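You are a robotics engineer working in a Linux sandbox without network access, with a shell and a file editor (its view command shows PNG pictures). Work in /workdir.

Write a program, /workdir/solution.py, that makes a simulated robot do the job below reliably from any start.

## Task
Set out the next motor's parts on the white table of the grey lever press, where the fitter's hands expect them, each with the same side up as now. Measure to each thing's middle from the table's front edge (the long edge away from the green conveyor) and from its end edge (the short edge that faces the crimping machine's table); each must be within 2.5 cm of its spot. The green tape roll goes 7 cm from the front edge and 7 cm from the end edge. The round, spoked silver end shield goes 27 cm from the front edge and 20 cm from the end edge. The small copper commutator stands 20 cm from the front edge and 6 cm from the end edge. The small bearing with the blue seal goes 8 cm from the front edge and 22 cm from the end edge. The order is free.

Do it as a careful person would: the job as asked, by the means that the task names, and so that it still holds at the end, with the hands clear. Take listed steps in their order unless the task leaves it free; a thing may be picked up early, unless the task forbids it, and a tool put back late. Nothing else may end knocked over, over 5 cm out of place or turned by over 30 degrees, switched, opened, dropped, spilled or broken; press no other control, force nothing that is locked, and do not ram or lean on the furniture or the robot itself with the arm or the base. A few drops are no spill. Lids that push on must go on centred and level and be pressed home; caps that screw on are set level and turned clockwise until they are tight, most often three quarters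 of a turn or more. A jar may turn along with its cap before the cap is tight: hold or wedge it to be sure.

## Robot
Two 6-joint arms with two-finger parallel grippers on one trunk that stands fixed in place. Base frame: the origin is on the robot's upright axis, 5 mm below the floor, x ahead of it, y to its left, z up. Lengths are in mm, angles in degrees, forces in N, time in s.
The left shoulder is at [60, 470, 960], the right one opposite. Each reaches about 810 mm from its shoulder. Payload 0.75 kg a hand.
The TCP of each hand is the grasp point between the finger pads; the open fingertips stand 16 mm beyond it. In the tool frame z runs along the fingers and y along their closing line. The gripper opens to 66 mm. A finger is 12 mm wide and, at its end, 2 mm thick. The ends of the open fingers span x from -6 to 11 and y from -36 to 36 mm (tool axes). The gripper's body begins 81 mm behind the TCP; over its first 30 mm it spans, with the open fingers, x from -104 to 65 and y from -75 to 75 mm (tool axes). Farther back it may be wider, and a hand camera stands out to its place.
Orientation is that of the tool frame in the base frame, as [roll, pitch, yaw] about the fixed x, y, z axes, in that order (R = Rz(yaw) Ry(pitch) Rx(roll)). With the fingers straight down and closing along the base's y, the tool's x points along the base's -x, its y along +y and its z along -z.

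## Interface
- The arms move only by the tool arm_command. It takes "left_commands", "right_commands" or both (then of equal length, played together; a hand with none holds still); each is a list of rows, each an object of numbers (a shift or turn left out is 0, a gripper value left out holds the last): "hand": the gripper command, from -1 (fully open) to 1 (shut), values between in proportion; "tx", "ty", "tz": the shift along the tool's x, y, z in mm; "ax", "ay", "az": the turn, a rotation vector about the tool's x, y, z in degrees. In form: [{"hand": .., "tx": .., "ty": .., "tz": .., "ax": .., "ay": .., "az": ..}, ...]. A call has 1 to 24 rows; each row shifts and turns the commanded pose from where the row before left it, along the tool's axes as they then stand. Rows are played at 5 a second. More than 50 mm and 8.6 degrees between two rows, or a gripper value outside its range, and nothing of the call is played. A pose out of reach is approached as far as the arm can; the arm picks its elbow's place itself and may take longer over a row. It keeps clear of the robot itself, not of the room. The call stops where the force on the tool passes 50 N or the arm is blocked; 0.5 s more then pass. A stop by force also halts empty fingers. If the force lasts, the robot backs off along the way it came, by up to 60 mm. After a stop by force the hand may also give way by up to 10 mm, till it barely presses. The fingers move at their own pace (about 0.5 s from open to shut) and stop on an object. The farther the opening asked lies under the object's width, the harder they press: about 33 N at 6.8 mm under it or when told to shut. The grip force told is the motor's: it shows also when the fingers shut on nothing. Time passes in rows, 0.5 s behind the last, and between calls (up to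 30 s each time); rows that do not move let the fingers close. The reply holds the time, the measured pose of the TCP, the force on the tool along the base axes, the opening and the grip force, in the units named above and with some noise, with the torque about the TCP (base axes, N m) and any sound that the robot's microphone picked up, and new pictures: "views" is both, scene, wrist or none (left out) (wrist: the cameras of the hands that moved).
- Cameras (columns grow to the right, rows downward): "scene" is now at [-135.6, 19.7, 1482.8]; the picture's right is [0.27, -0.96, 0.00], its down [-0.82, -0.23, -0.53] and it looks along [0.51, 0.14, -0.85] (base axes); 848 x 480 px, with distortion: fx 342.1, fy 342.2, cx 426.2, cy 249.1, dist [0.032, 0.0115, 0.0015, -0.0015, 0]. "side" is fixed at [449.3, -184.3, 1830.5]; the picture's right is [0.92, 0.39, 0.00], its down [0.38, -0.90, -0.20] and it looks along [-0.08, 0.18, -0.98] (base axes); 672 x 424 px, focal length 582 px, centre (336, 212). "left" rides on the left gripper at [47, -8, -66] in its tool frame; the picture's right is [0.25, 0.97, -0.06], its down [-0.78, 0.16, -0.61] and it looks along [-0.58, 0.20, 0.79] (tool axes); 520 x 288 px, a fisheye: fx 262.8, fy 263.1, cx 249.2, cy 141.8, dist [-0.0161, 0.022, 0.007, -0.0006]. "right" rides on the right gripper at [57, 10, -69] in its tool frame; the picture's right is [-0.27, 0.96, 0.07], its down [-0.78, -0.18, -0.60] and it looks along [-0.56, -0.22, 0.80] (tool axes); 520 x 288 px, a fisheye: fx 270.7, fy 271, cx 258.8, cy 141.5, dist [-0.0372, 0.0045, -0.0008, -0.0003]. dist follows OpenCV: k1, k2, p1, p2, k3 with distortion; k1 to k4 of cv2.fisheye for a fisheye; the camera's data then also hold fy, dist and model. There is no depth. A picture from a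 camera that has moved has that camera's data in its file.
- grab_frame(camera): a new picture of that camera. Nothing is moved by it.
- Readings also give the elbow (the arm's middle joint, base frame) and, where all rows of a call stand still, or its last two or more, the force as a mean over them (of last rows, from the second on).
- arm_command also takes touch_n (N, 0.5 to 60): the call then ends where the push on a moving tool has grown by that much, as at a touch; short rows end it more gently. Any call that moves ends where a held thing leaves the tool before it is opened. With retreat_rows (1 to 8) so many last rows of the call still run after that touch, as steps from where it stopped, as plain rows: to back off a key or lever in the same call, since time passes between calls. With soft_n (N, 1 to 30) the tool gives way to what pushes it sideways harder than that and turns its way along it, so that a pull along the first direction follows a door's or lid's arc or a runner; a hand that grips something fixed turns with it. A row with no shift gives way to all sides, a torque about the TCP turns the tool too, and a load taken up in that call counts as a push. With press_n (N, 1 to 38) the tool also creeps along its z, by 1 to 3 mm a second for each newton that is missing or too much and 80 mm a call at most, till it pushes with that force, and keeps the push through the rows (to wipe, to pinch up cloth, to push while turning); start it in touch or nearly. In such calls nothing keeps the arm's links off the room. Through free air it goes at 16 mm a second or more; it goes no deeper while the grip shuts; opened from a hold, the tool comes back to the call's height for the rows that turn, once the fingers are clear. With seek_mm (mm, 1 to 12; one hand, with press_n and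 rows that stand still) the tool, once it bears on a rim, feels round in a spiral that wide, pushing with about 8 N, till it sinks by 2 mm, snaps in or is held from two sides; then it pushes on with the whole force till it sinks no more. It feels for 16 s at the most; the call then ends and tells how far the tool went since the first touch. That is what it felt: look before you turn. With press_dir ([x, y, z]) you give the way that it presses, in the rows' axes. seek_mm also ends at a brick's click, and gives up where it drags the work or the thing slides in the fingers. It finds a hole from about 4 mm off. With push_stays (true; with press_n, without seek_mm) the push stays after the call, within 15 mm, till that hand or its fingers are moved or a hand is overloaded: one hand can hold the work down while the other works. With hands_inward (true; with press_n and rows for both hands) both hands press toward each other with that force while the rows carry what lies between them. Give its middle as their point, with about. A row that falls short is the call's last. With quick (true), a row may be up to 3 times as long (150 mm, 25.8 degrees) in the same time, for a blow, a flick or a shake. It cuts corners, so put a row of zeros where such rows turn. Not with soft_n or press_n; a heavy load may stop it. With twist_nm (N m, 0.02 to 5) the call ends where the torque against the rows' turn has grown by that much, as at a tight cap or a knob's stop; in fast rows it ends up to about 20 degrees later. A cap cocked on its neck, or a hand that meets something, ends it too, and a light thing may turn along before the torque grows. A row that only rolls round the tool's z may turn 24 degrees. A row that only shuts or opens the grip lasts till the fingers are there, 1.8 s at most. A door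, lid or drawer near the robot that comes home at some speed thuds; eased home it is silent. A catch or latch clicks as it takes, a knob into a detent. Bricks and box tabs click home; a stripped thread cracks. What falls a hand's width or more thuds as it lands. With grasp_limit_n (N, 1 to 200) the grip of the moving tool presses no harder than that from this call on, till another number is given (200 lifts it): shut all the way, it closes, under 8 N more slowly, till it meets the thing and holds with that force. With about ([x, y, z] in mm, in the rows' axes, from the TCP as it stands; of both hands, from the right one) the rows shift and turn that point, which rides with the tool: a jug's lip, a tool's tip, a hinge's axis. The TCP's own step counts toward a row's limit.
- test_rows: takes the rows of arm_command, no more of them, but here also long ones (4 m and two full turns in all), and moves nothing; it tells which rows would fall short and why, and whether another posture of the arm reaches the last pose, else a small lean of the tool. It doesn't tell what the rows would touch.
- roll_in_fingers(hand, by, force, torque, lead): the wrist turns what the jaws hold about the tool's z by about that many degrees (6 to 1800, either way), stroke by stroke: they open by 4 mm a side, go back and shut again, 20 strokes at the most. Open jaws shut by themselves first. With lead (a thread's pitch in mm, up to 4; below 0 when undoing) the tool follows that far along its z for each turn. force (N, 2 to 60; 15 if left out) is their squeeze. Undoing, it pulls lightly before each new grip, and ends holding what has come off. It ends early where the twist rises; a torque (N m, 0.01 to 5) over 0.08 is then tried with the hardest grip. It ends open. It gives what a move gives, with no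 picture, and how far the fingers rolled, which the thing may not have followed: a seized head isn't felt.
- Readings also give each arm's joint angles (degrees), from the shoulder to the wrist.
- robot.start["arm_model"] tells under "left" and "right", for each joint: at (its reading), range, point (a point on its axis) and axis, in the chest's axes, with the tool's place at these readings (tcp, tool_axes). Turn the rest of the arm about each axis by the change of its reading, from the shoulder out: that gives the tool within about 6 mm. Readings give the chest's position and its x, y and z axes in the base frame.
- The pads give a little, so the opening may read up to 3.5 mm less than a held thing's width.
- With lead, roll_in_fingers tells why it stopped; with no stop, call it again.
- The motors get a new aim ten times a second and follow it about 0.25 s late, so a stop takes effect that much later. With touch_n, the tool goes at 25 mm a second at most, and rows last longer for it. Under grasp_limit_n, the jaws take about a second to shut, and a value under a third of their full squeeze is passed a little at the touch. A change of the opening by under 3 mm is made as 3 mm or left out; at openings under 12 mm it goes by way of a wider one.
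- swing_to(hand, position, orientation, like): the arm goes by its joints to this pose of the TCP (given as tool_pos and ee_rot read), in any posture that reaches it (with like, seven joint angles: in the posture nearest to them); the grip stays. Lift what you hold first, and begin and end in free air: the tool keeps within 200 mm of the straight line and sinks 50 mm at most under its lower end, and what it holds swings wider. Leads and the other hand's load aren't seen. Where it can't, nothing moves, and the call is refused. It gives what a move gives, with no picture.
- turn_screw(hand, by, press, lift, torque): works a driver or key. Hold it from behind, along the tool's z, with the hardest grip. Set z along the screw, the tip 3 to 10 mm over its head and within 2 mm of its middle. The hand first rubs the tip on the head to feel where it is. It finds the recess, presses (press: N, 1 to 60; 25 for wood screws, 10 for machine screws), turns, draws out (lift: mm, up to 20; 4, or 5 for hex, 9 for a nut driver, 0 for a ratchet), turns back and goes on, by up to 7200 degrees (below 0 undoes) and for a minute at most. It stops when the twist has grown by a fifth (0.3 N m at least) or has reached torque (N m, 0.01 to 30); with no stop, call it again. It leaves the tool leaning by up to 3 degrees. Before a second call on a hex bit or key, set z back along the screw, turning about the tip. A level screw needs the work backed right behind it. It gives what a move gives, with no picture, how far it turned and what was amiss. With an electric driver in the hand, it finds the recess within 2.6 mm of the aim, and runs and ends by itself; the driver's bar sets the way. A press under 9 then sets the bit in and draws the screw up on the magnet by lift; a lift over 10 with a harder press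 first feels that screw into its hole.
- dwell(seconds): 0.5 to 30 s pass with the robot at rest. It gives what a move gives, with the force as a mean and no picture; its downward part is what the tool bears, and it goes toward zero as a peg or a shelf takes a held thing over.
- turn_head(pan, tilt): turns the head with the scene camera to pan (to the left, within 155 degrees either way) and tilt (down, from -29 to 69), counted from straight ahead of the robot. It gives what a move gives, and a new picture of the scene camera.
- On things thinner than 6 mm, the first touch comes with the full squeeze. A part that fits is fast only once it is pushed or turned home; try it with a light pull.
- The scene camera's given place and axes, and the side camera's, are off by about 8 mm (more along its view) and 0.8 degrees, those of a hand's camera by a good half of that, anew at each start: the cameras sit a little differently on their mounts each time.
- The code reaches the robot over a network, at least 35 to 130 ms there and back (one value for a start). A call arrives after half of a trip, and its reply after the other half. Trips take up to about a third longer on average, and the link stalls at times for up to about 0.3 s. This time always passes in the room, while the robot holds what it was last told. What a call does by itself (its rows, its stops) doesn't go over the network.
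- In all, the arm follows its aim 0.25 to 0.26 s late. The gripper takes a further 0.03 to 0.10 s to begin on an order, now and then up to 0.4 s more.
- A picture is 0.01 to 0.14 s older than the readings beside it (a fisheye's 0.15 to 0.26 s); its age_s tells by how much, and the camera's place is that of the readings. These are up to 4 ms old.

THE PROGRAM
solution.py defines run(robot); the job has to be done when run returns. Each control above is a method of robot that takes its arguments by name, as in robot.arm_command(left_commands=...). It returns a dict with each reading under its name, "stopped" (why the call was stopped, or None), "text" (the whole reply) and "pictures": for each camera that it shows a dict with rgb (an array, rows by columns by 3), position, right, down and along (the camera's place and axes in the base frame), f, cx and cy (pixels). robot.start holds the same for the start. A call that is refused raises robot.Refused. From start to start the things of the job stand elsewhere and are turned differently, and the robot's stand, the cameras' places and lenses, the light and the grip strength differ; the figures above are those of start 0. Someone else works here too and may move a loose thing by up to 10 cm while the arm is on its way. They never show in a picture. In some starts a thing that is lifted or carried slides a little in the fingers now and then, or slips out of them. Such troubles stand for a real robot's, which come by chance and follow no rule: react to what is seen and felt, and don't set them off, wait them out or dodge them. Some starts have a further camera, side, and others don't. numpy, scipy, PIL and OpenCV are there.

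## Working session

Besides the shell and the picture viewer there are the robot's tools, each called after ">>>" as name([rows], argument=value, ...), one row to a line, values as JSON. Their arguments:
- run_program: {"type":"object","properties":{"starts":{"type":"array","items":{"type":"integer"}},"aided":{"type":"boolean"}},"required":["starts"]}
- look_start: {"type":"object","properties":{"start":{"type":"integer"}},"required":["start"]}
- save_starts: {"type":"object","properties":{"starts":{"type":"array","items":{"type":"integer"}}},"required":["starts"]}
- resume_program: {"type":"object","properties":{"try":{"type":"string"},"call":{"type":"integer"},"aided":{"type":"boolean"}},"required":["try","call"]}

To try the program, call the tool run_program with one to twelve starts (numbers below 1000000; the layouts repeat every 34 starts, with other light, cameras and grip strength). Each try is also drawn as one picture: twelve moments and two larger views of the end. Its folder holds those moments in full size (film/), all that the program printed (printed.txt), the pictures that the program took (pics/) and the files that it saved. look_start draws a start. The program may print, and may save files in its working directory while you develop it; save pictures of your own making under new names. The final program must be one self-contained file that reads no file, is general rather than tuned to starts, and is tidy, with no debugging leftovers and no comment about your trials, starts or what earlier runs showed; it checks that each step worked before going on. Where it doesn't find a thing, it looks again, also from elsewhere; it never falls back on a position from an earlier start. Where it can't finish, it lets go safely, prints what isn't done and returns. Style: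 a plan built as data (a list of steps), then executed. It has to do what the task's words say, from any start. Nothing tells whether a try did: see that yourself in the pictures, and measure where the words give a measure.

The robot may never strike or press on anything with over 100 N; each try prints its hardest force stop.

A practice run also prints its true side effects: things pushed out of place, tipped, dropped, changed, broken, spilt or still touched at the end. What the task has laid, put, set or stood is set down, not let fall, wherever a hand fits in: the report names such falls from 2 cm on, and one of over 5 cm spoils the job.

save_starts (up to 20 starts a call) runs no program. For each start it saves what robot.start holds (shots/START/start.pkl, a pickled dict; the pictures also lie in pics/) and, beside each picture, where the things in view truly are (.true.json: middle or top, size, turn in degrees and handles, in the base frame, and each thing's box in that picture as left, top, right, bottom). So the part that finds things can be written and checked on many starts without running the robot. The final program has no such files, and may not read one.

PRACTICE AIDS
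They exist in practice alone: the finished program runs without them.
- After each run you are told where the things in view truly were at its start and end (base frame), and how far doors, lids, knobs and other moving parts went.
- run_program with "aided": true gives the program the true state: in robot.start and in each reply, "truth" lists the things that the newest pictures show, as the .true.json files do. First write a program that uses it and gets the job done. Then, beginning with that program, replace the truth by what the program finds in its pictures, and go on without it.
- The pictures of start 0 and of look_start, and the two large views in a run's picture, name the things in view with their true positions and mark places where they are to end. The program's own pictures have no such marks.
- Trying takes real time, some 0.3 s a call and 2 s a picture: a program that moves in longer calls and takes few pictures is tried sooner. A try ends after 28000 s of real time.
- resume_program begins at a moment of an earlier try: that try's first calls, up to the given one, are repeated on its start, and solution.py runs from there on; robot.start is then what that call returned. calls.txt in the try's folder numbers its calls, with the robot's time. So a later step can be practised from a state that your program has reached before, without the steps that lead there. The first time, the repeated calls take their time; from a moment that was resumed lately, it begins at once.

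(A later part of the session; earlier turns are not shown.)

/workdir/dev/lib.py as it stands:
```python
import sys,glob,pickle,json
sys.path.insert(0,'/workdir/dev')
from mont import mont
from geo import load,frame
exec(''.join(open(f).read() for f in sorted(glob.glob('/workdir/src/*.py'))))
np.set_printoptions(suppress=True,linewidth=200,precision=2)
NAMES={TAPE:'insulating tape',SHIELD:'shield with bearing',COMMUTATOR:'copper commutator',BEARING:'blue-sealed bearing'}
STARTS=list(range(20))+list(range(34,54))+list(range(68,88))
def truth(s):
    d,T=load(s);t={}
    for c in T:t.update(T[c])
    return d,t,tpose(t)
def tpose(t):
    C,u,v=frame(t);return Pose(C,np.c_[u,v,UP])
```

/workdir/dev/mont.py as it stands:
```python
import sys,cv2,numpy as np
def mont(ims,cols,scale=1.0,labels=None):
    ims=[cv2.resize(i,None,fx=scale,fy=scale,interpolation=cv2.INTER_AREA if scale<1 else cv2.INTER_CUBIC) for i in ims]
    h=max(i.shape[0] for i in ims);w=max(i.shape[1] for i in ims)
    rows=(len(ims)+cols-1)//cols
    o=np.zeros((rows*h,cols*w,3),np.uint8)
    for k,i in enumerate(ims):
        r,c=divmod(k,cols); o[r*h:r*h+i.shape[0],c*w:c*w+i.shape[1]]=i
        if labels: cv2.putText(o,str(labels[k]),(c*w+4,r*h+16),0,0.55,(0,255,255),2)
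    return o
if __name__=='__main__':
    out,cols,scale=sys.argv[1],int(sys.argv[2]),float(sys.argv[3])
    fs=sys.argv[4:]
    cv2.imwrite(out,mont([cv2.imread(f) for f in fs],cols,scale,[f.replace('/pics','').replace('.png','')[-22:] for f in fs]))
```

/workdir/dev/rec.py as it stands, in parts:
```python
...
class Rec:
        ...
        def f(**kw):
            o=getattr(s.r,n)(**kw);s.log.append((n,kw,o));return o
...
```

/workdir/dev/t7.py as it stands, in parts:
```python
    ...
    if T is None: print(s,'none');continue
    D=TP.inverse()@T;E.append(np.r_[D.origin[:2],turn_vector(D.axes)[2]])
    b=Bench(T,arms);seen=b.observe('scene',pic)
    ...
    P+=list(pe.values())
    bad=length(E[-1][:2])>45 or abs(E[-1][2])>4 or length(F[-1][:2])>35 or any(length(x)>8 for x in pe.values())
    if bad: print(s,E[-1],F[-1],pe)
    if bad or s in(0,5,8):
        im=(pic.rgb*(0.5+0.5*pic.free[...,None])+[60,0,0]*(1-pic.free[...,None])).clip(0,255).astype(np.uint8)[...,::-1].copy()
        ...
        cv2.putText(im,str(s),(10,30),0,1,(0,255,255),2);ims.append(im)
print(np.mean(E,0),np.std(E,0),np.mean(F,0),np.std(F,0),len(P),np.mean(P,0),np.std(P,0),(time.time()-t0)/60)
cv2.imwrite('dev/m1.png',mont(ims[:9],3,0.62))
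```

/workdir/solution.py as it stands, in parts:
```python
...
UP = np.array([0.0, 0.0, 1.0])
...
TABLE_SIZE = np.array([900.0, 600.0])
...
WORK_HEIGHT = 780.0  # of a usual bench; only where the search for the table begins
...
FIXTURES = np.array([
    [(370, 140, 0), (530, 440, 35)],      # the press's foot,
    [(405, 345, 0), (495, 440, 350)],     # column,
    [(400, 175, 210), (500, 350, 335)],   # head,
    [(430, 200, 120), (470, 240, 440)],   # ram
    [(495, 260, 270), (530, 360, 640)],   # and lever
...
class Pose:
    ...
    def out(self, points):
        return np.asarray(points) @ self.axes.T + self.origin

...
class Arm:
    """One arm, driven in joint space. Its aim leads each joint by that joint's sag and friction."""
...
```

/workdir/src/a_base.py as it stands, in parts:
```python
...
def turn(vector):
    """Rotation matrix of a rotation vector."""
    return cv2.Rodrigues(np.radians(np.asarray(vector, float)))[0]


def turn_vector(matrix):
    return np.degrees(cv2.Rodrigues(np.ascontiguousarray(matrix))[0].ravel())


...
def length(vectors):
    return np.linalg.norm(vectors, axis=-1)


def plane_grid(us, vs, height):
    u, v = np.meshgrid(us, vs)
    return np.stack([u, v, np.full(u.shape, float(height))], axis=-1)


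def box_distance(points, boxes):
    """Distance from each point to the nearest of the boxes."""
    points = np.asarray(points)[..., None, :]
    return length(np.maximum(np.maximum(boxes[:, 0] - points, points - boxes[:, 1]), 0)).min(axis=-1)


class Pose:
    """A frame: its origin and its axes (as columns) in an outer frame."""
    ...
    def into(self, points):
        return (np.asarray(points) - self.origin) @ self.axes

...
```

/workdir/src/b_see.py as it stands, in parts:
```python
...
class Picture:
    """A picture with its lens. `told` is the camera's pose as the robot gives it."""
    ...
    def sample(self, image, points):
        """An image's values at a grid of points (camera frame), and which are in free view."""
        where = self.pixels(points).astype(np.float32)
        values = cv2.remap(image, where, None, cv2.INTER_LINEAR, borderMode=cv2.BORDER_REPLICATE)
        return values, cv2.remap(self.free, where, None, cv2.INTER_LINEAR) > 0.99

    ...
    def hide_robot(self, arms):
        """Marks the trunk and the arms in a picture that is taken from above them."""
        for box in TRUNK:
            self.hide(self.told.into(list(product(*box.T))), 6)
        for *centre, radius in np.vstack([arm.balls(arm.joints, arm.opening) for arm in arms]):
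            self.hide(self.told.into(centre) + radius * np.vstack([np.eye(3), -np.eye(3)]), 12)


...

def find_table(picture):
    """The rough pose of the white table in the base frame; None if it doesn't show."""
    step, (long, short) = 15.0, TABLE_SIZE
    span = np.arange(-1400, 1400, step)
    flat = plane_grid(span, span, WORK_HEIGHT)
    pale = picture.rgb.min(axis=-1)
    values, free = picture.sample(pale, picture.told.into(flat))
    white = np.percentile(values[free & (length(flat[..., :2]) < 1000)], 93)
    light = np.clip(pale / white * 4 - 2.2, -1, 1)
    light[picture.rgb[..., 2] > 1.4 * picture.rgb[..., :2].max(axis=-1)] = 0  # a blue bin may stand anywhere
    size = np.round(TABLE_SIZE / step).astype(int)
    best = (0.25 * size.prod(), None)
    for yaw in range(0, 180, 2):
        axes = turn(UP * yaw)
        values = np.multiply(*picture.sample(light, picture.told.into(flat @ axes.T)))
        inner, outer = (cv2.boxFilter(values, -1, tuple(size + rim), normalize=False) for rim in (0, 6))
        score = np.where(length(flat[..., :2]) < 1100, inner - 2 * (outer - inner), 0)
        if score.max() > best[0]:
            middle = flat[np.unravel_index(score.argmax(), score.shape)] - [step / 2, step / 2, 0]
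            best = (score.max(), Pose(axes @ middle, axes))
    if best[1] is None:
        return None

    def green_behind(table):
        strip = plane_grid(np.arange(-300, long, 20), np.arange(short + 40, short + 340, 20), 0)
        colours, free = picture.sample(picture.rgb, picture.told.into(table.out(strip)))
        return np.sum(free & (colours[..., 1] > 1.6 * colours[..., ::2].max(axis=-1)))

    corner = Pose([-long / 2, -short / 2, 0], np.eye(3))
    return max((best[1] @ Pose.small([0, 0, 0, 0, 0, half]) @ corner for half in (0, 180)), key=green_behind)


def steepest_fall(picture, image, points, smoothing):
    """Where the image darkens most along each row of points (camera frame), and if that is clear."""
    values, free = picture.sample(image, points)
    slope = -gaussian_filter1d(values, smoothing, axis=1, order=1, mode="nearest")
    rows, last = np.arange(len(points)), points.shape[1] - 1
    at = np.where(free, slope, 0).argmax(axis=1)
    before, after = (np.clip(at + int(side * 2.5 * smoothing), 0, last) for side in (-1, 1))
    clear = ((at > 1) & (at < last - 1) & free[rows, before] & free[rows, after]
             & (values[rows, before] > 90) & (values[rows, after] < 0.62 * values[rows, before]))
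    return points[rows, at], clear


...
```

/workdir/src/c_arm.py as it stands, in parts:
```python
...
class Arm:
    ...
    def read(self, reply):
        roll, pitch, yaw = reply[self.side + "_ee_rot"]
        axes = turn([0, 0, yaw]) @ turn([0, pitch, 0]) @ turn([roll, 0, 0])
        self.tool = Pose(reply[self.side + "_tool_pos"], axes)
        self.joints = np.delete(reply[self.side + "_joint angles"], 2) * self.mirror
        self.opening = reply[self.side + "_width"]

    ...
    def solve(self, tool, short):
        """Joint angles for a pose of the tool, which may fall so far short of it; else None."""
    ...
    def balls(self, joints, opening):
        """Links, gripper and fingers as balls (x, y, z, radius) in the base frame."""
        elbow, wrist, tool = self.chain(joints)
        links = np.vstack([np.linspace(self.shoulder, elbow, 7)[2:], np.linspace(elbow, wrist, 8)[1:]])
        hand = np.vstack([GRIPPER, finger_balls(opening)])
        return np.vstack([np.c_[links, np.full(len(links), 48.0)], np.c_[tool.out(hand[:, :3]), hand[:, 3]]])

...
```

View /workdir/dev/m1.png

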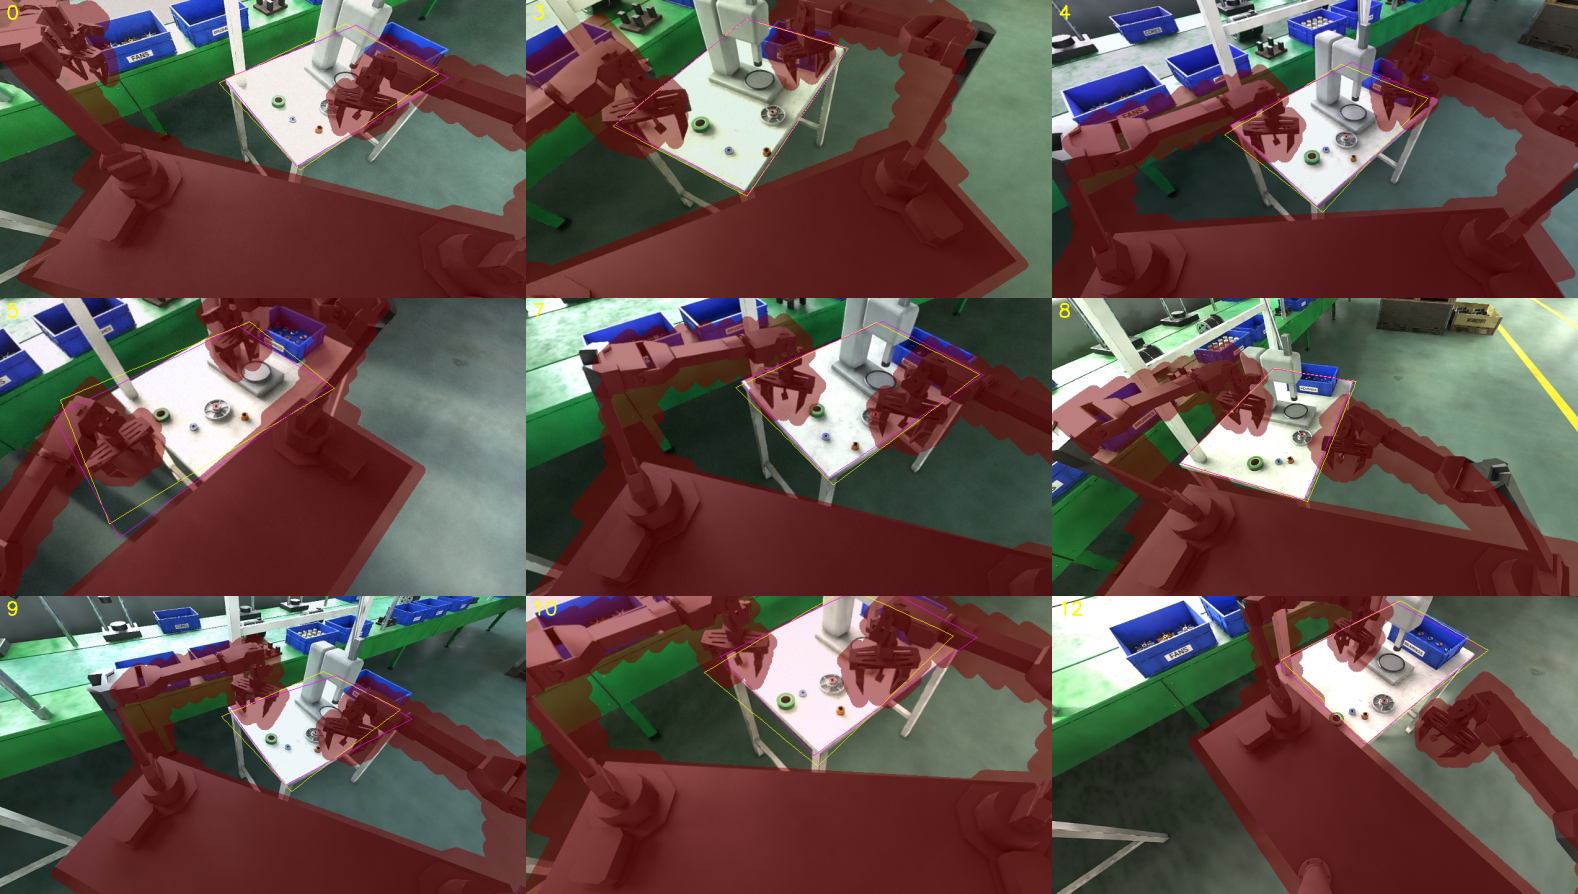

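```bash
cd /workdir; cat > dev/t8.py <<'EOF'
exec(open('/workdir/dev/lib.py').read())
class R: pass
for s in STARTS:
    d,t,TP=truth(s);R.start=d;out=[]
    for h in('left','right'):
        a=Arm(R,h);rel=a.tool.origin-a.shoulder
        goal=Pose(a.shoulder+np.r_[rel[:2]/length(rel[:2])*200,90],a.tool.axes);q=a.solve(goal,0)
        q2=q.copy();q2[0]=0
        cl=lambda A,B:min((box_distance(TP.into(b[:,:3]),FIXTURES)-b[:,3]).min() for b in (a.balls(j,66) for j in np.linspace(A,B,12)))
        out.append((h[0],int(a.joints[0]),int(length(rel[:2])),int(rel[2]),int(cl(a.joints,a.joints)),int(cl(a.joints,q)),int(cl(q,q2)),int(cl(a.joints,q2))))
    if min(min(o[4:]) for o in out)<110 or s<3: print(s,int(turn_vector(TP.axes)[2]),out)
ims=[]
for s in (0,3,5,14,39,48,8,12,17):
    d,t,TP=truth(s);pic=Picture(d['pictures']['scene'])
    g=plane_grid(np.arange(-900,1500,5),np.arange(-500,1400,5)[::-1],0);v,f=pic.sample(pic.rgb,pic.told.into(TP.out(g)))
    ims.append((v*f[...,None]).astype(np.uint8)[...,::-1])
cv2.imwrite('dev/m1.png',mont(ims,3))
EOF
python3 dev/t8.py
```

```text
0 -42 [('l', 44, 362, 41, 380, 374, 262, 234), ('r', 51, 435, 31, 234, 234, 399, 222)]
1 -48 [('l', 46, 364, 97, 437, 430, 313, 286), ('r', 59, 403, 111, 227, 227, 404, 227)]
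2 -39 [('l', -35, 377, 58, 154, 154, 242, 128), ('r', 60, 438, 97, 214, 214, 402, 214)]
5 -90 [('l', -66, 571, -17, 285, 244, 477, 275), ('r', 2, 257, 38, 40, 40, 72, 40)]
12 -1 [('l', -4, 309, 13, 101, 101, 132, 101), ('r', 64, 537, -12, 357, 357, 564, 357)]
14 -86 [('l', -66, 563, -20, 294, 267, 495, 288), ('r', 2, 296, 111, 64, 64, 99, 64)]
36 -39 [('l', -33, 414, 22, 133, 133, 240, 99), ('r', 52, 452, 65, 232, 232, 402, 220)]
39 -90 [('l', -64, 540, 3, 281, 266, 478, 281), ('r', 10, 332, 106, 81, 76, 63, 56)]
48 -86 [('l', -58, 563, 7, 274, 261, 498, 274), ('r', 26, 257, 57, 174, 174, 82, 82)]
73 -90 [('l', -64, 527, -16, 306, 290, 478, 306), ('r', 2, 270, 6, 31, 31, 73, 31)]
74 -46 [('l', -22, 425, 43, 107, 107, 276, 104), ('r', 52, 459, 48, 222, 222, 427, 212)]
82 -86 [('l', -58, 568, 0, 272, 258, 499, 271), ('r', 12, 253, 95, 124, 124, 90, 90)]
```

View /workdir/dev/m1.png

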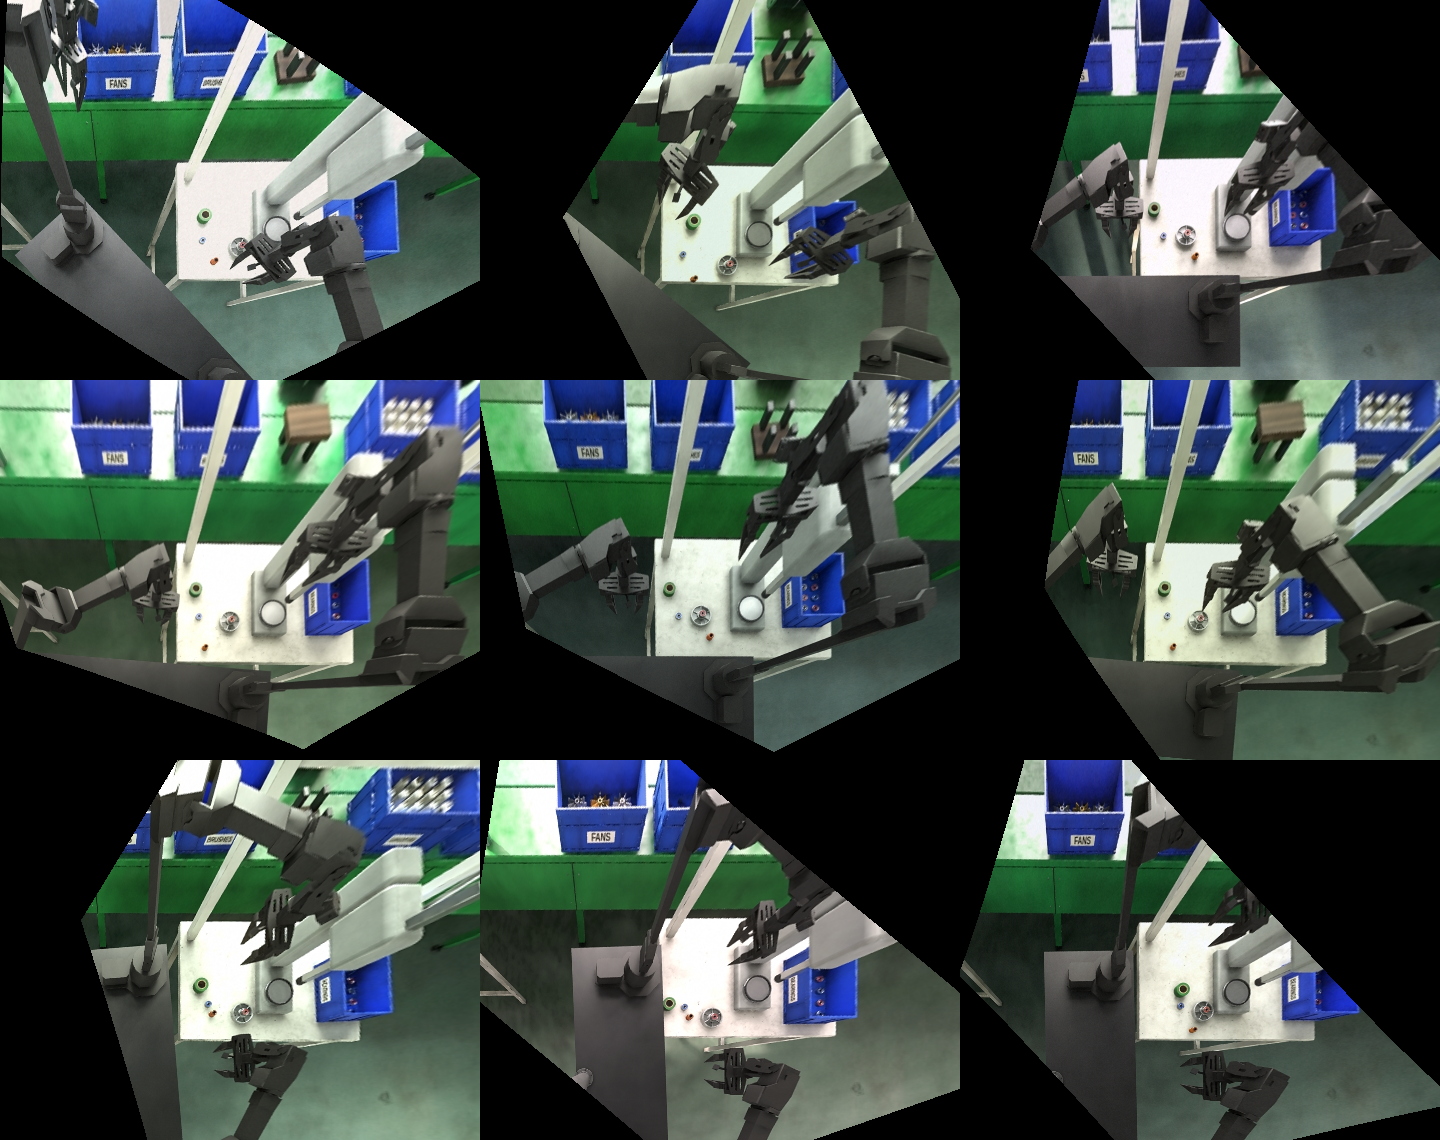

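```bash
cd /workdir; python3 - <<'EOF'
s=open('src/b_see.py').read()
a=s.index('def find_table(');b=s.index('def steepest_fall')
s=s[:a]+'''def find_table(picture):
    """The rough pose (base frame) of a white, sharp-edged top with the green conveyor behind it, or None."""
    step = 15.0
    span = np.arange(-100, 101) * step
    flat = plane_grid(span, span, WORK_HEIGHT)
    rgb, free = picture.sample(cv2.blur(picture.rgb, (5, 5)), picture.told.into(flat))
    pale = rgb.min(axis=-1)
    light = np.clip(pale / np.percentile(pale[free & (length(flat[..., :2]) < 1000)], 93) * 4 - 2.4, -1, 1)
    green = rgb[..., 1] > 1.6 * rgb[..., ::2].max(axis=-1)
    blue_bin = rgb[..., 2] > 1.3 * rgb[..., :2].max(axis=-1)
    plan_view = np.dstack([light, green, free & ~blue_bin]).astype(np.float32)

    long, short = np.round(TABLE_SIZE / step).astype(int)
    pattern = np.zeros((short + 18, long + 1, 4), np.float32)  # light, green, rise along u, rise along v
    pattern[:short, :, 0] = 0.3
    pattern[short + 4:, :, 1] = 0.5
    pattern[:short, [0, long], 2] = 1, -1
    pattern[[0, short], :, 3] = [1], [-1]
    best = (0.3 * long * short, None)
    for yaw in range(0, 360, 2):
        spin = cv2.getRotationMatrix2D((100, 100), yaw, 1)
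        light, green, free = cv2.split(cv2.warpAffine(plan_view, spin, plan_view.shape[:2]))
        rises = [(np.roll(light, -1, axis) - np.roll(light, 1, axis)) * cv2.erode(free, None) for axis in (1, 0)]
        score = cv2.matchTemplate(np.dstack([light * free, green * free, *rises]), pattern, cv2.TM_CCORR)
        if score.max() > best[0]:
            corner = flat[np.unravel_index(score.argmax(), score.shape)]
            best = (score.max(), Pose(turn(UP * yaw) @ corner, turn(UP * yaw)))
    global SC; SC=best[0]/long/short
    return best[1]


'''+s[b:]
s=s.replace("np.vstack([np.eye(3), -np.eye(3)]), 12)","np.vstack([np.eye(3), -np.eye(3)]), 7)")
open('src/b_see.py','w').write(s)
s=open('dev/t7.py').read()
s=s.replace("E.append(np.r_[D.origin[:2],turn_vector(D.axes)[2]])","E.append(np.r_[D.origin[:2],turn_vector(D.axes)[2],SC])").replace("if bad or s in(0,5,8)","if bad").replace("print(np.mean(E,0)","print(np.min(E,0),np.mean(E,0)").replace("length(x)>8","length(x)>10")
open('dev/t7.py','w').write(s)
EOF
python3 dev/t7.py
```

```text
1 none
2 none
3 none
4 none
5 none
6 none
7 none
8 none
9 none
10 none
11 none
12 none
14 none
15 none
16 none
17 none
18 none
19 none
35 none
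36 none
37 none
38 none
39 none
40 none
41 none
42 none
43 none
44 none
45 none
46 none
47 none
48 none
49 none
51 none
52 none
53 none
69 none
70 none
72 none
73 none
74 none
75 none
76 none
77 none
78 none
79 none
80 none
81 none
82 none
83 none
84 none
85 none
87 none
[-27.01  -9.26  -1.     0.3 ] [1.88 5.22 1.43 0.32] [17.48 10.95  1.5   0.02] [-11.75  14.21   2.62  -0.44] [6.56 5.73 3.19 0.35] 24 [ 2.04 -1.96] [1.93 3.25] 1.001628029346466Traceback (most recent call last):
  File "/workdir/dev/t7.py", line 24, in <module>
    cv2.imwrite('dev/m1.png',mont(ims[:9],3,0.62))
                             ~~~~^^^^^^^^^^^^^^^^
  File "/workdir/dev/mont.py", line 4, in mont
    h=max(i.shape[0] for i in ims);w=max(i.shape[1] for i in ims)
ValueError: max() iterable argument is empty
```

View /workdir/dev/m1.png

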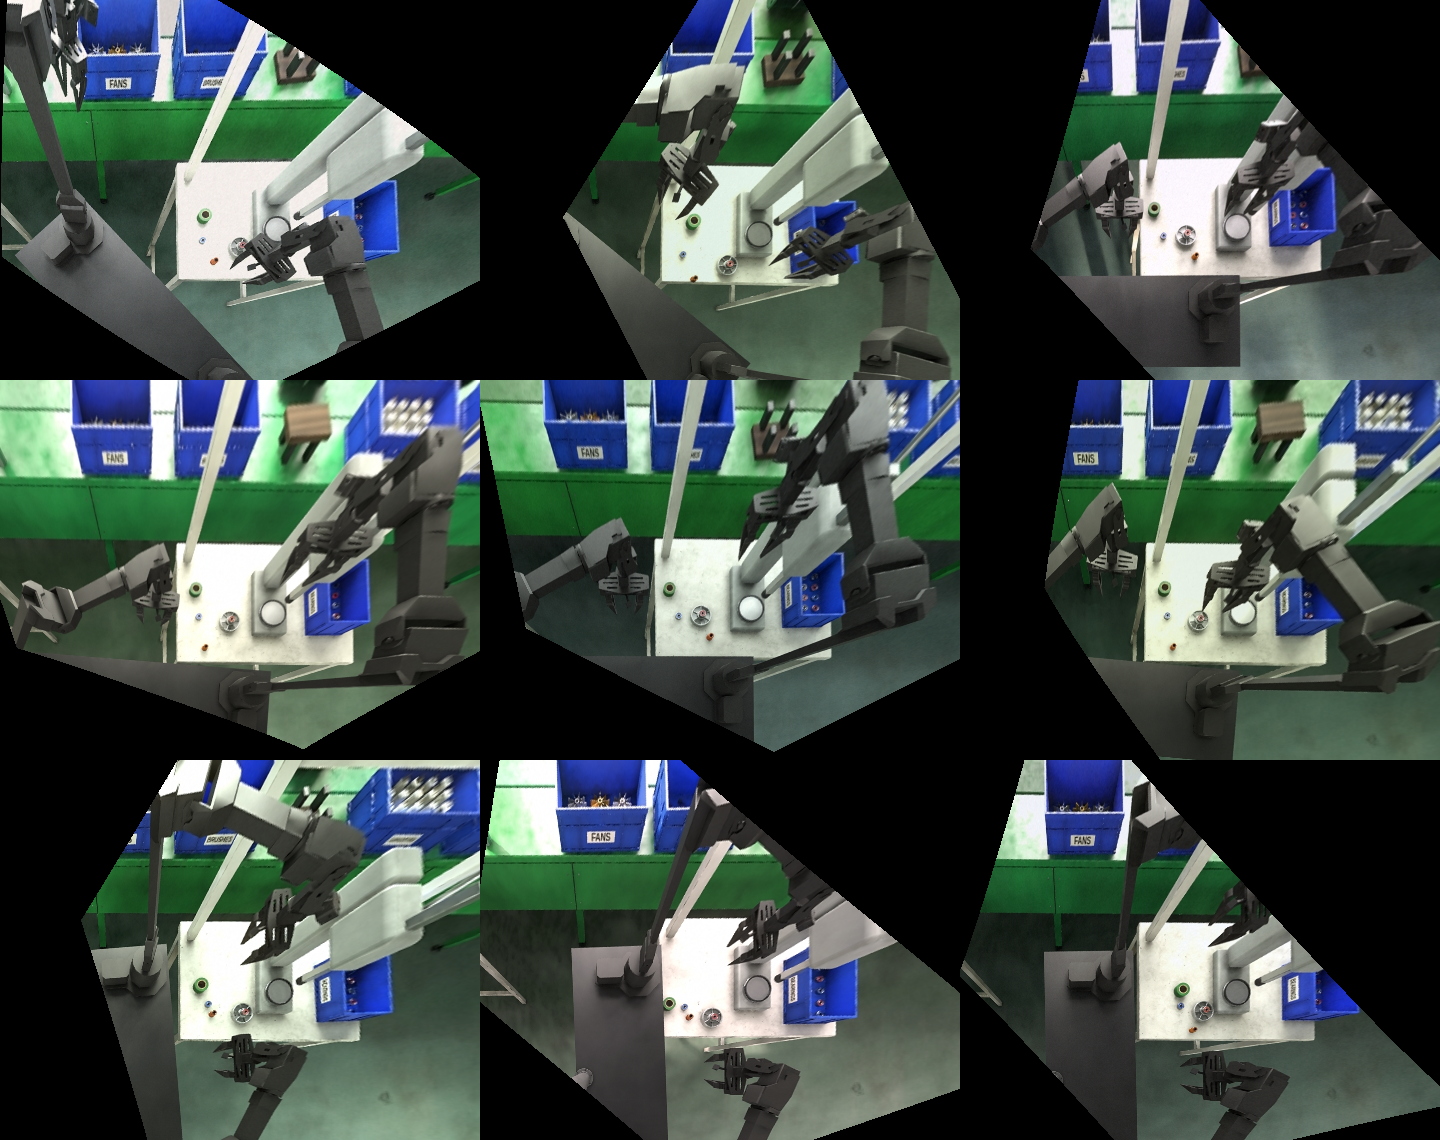

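```bash
cd /workdir; sed -i 's/best = (0.3 \* long \* short, None)/best = (0.08 * long * short, None)/; s/\[0, long\], 2\] = 1, -1/[0, long], 2] = 2, -2/; s/:, 3\] = \[1\], \[-1\]/:, 3] = [2], [-2]/' src/b_see.py; python3 dev/t7.py
```

```text
3 [ -2.74 -23.64  -1.     0.26] [  5.93 -27.64   1.26  -0.66] {'b': [-0.0, 13.0], 'e': [-3.0, 14.0], 'c': [-1.0, 15.0], 't': [-0.0, 11.0]}
5 [-281.      2.      0.      0.28] [-253.72   -1.25    3.55    1.27] {'b': [258.0, 1.0], 'e': [258.0, -1.0], 'c': [256.0, -3.0], 't': [260.0, 1.0]}
6 [-189.45 1877.43 -134.      0.26] [-189.45 1877.43    5.   -134.  ] {}
8 [-483.59   -2.37   -1.      0.21] [-481.12   34.93    3.74   -3.79] {}
9 [-2.37 22.28  2.    0.24] [ 1.6  34.35 -2.74 -1.53] {'b': [9.0, 5.0], 'e': [17.0, 11.0], 'c': [14.0, 4.0], 't': [8.0, 10.0]}
12 [-303.65  -19.01    2.      0.24] [-293.49   23.86    4.94   -0.7 ] {'b': [284.0, -7.0], 'c': [284.0, -6.0]}
14 [-301.87  -35.69    0.      0.29] [-280.35  -26.1    12.44    0.56] {'b': [266.0, 6.0], 'e': [262.0, 3.0], 'c': [262.0, 6.0], 't': [269.0, 5.0]}
17 [-483.18  -24.61    1.      0.25] [-482.09   15.76    2.55   -1.55] {}
38 [-348.18 1929.02 -130.      0.25] [-352.69 1923.15  -11.16 -127.53] {}
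42 [-534.87  -12.58    1.      0.23] [-534.     19.17    3.19   -1.56] {}
44 [-237.12 1934.59 -134.      0.28] [-237.12 1934.59    2.   -134.  ] {}
45 [-133.41 1902.67 -137.      0.25] [-133.41 1902.67    2.   -137.  ] {}
46 [-453.04  -39.24    2.      0.21] [-451.42   12.98    3.58   -2.65] {'t': [451.0, -6.0]}
47 [-387.27 1953.99 -130.      0.29] [-387.27 1953.99    4.   -130.  ] {}
48 [ 29.13 -35.76   0.     0.22] [ 17.11 -30.     8.68  -0.89] {'b': [-1.0, 13.0], 'e': [-2.0, 12.0], 'c': [-1.0, 14.0], 't': [-0.0, 10.0]}
49 [41.07 17.37  6.    0.27] [18.55 20.25 -7.67 -1.05] {'b': [6.0, 11.0], 't': [13.0, 26.0], 'c': [11.0, 4.0]}
51 [-198.22  -19.63    1.      0.25] [-182.32   -4.06   -0.98   -0.68] {'b': [174.0, 2.0], 'e': [173.0, 3.0], 'c': [173.0, 3.0], 't': [175.0, 3.0]}
53 [ 397.55 1345.32  137.      0.26] [ 397.55 1345.32    6.    137.  ] {}
69 [ 377.51 1295.13  138.      0.25] [ 377.51 1295.13    5.    138.  ] {}
70 [ 551.07 1252.83  130.      0.18] [ 551.07 1252.83   -7.    130.  ] {}
76 [-480.06  -35.63    3.      0.22] [-479.17    9.27    3.71   -1.14] {}
80 [-514.05  -11.35    2.      0.22] [-513.31   21.8     3.11   -1.27] {}
82 [-22.21 -44.5    2.     0.28] [-14.89 -28.84   7.76   0.47] {'b': [-1.0, 16.0], 'e': [-5.0, 16.0], 'c': [-2.0, 20.0], 't': [-0.0, 14.0]}
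83 [  34.97 1914.07 -142.      0.25] [  34.97 1914.07   -6.   -142.  ] {}
85 [-227.22  -20.14    1.      0.2 ] [-228.3    19.93   -1.41   -2.51] {'b': [194.0, -0.0], 'e': [191.0, 4.0], 'c': [195.0, 4.0], 't': [194.0, 1.0]}
87 [-260.67 1959.12 -133.      0.28] [-260.67 1959.12    6.   -133.  ] {}
[-534.87  -44.5  -142.      0.18] [-75.05 284.72  -8.     0.27] [205.4  660.01  54.37   0.06] [-76.49 295.71   2.7   -9.35] [202.96 654.86   6.57  54.04] 152 [32.16  0.01] [82.19  6.06] 1.115307887395223
```

```bash
cd /workdir; python3 - <<'EOF'
s=open('src/b_see.py').read()
a=s.index('def find_table(');b=s.index('def steepest_fall')
s=s[:a]+'''def find_table(picture):
    """The rough pose (base frame) of a white, sharp-edged top with the green conveyor behind it, or None."""
    step = 15.0
    span = np.arange(-100, 101) * step
    flat = plane_grid(span, span, WORK_HEIGHT)
    rgb, free = picture.sample(cv2.blur(picture.rgb, (5, 5)), picture.told.into(flat))
    nearby = rgb[free & (length(flat[..., :2]) < 900)]
    r, g, b = np.moveaxis(rgb / np.percentile(nearby, 90, axis=0), -1, 0)
    white = np.clip(np.minimum(r, b) * 5 - 3.2, 0, 1)
    floor = np.clip(np.maximum((g - r) / (g + 0.1) * 12, 2 - 6 * r), 0, 1)
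    green, blue_bin = g > 1.5 * np.maximum(r, b), b > 1.3 * np.maximum(r, g)
    plan_view = np.dstack([white - floor, green, free & ~blue_bin]).astype(np.float32)

    long, short = np.round(TABLE_SIZE / step).astype(int)
    best = (0.05 * long * short, None)
    for yaw in range(0, 360, 2):
        spin = cv2.getRotationMatrix2D((100, 100), yaw, 1)
        light, green, free = cv2.split(cv2.warpAffine(plan_view, spin, plan_view.shape[:2]))
        rise_v, rise_u = np.gradient(light) * cv2.erode(free, None)
        edges = (box_sums(rise_u, 0, 0, 1, short) - box_sums(rise_u, long, 0, 1, short)
                 + box_sums(rise_v, 0, 0, long, 1) - box_sums(rise_v, 0, short, long, 1))
        score = 2 * edges + box_sums(np.minimum(0.4 * light, light) * free, 0, 0, long, short)
        score *= box_sums((green - 0.4) * free, 0, short + 5, long, 12) > 0
        score *= length(flat[..., :2]) < 900
        if score.max() > best[0]:
            corner = flat[np.unravel_index(score.argmax(), score.shape)]
            best = (score.max(), Pose(turn(UP * yaw) @ corner, turn(UP * yaw)))
    global SC; SC=best[0]/long/short
    return best[1]


'''+s[b:]
s=s.replace('''def find_table(''','''def box_sums(image, left, top, width, height):
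    """For each pixel, the sum over a box that begins so far right of and below it."""
    sums = cv2.boxFilter(image, -1, (width, height), anchor=(0, 0), normalize=False, borderType=cv2.BORDER_CONSTANT)
    return np.pad(sums[top:, left:], ((0, top), (0, left)))


def find_table(''')
open('src/b_see.py','w').write(s)
EOF
python3 dev/t7.py
```

```text
6 none
8 [-485.06 -123.24    9.      0.07] [-490.03  -34.3     5.61    3.18] {}
9 [-16.12  25.75  -2.     0.06] [ 1.35 34.49 -1.84 -1.48] {'e': [17.0, 10.0], 'b': [9.0, 5.0], 't': [8.0, 10.0], 'c': [13.0, 4.0]}
12 [-18.82  -9.07   2.     0.16] [-13.14  19.82  -6.48  -0.29] {'e': [10.0, -2.0], 'b': [11.0, -4.0], 'c': [11.0, -4.0]}
17 [-161.42    8.79   -1.      0.16] [-180.89   19.     -5.64   -1.36] {'e': [176.0, 2.0], 'b': [175.0, -0.0], 't': [175.0, 0.0], 'c': [177.0, 1.0]}
19 none
38 none
42 [-472.59 -106.08    9.      0.06] [-471.16    8.67    4.71   -1.06] {'t': [448.0, -4.0]}
47 none
48 [ 29.13 -35.76   0.     0.13] [ 17.11 -30.     8.68  -0.89] {'e': [-2.0, 12.0], 'b': [-1.0, 13.0], 't': [-0.0, 10.0], 'c': [-1.0, 14.0]}
49 [16.44 63.56  0.    0.16] [22.73 39.21 -6.04 -1.96] {'b': [8.0, 4.0], 't': [14.0, 24.0], 'c': [15.0, -2.0]}
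51 [-138.23  -18.59    1.      0.12] [-144.86   -3.73   -1.37   -0.83] {'e': [139.0, 3.0], 'b': [139.0, 2.0], 't': [140.0, 3.0], 'c': [139.0, 3.0]}
70 none
76 [-204.24   38.1    -7.      0.16] [-206.35    8.08   -5.58   -0.69] {'e': [197.0, 0.0], 'b': [197.0, -1.0], 't': [197.0, 0.0], 'c': [197.0, -1.0]}
77 [-9.4  16.13  0.    0.17] [13.55 38.52  0.87 -1.22] {'e': [15.0, 11.0], 'b': [7.0, 5.0], 't': [6.0, 8.0], 'c': [14.0, 5.0]}
78 none
80 [-130.63 -277.23   48.      0.07] [-131.02 -277.39    1.81   48.01] {'b': [370.0, -43.0], 'c': [324.0, -45.0]}
82 [-16.87 -35.69   0.     0.1 ] [-14.39 -25.42   6.67   0.39] {'e': [-4.0, 14.0], 'b': [-1.0, 15.0], 't': [-0.0, 13.0], 'c': [-2.0, 18.0]}
83 [-22.4  -18.35  -2.     0.13] [ -7.99 -20.9   -9.7   -0.39] {'e': [4.0, 11.0], 'b': [4.0, 10.0], 't': [3.0, 10.0], 'c': [6.0, 10.0]}
85 [-198.11    8.81   -3.      0.11] [-211.21   16.68   -3.45   -2.07] {'e': [185.0, 2.0], 'b': [186.0, -1.0], 't': [187.0, 0.0], 'c': [187.0, 2.0]}
87 none
[-485.06 -277.23   -7.      0.06] [-37.33  -4.99   0.79   0.13] [100.64  47.08   6.98   0.04] [-39.14   1.1    1.51   0.53] [101.45  41.57   6.06   6.64] 178 [24.74 -0.45] [68.38  7.09] 0.5980639855066935
```

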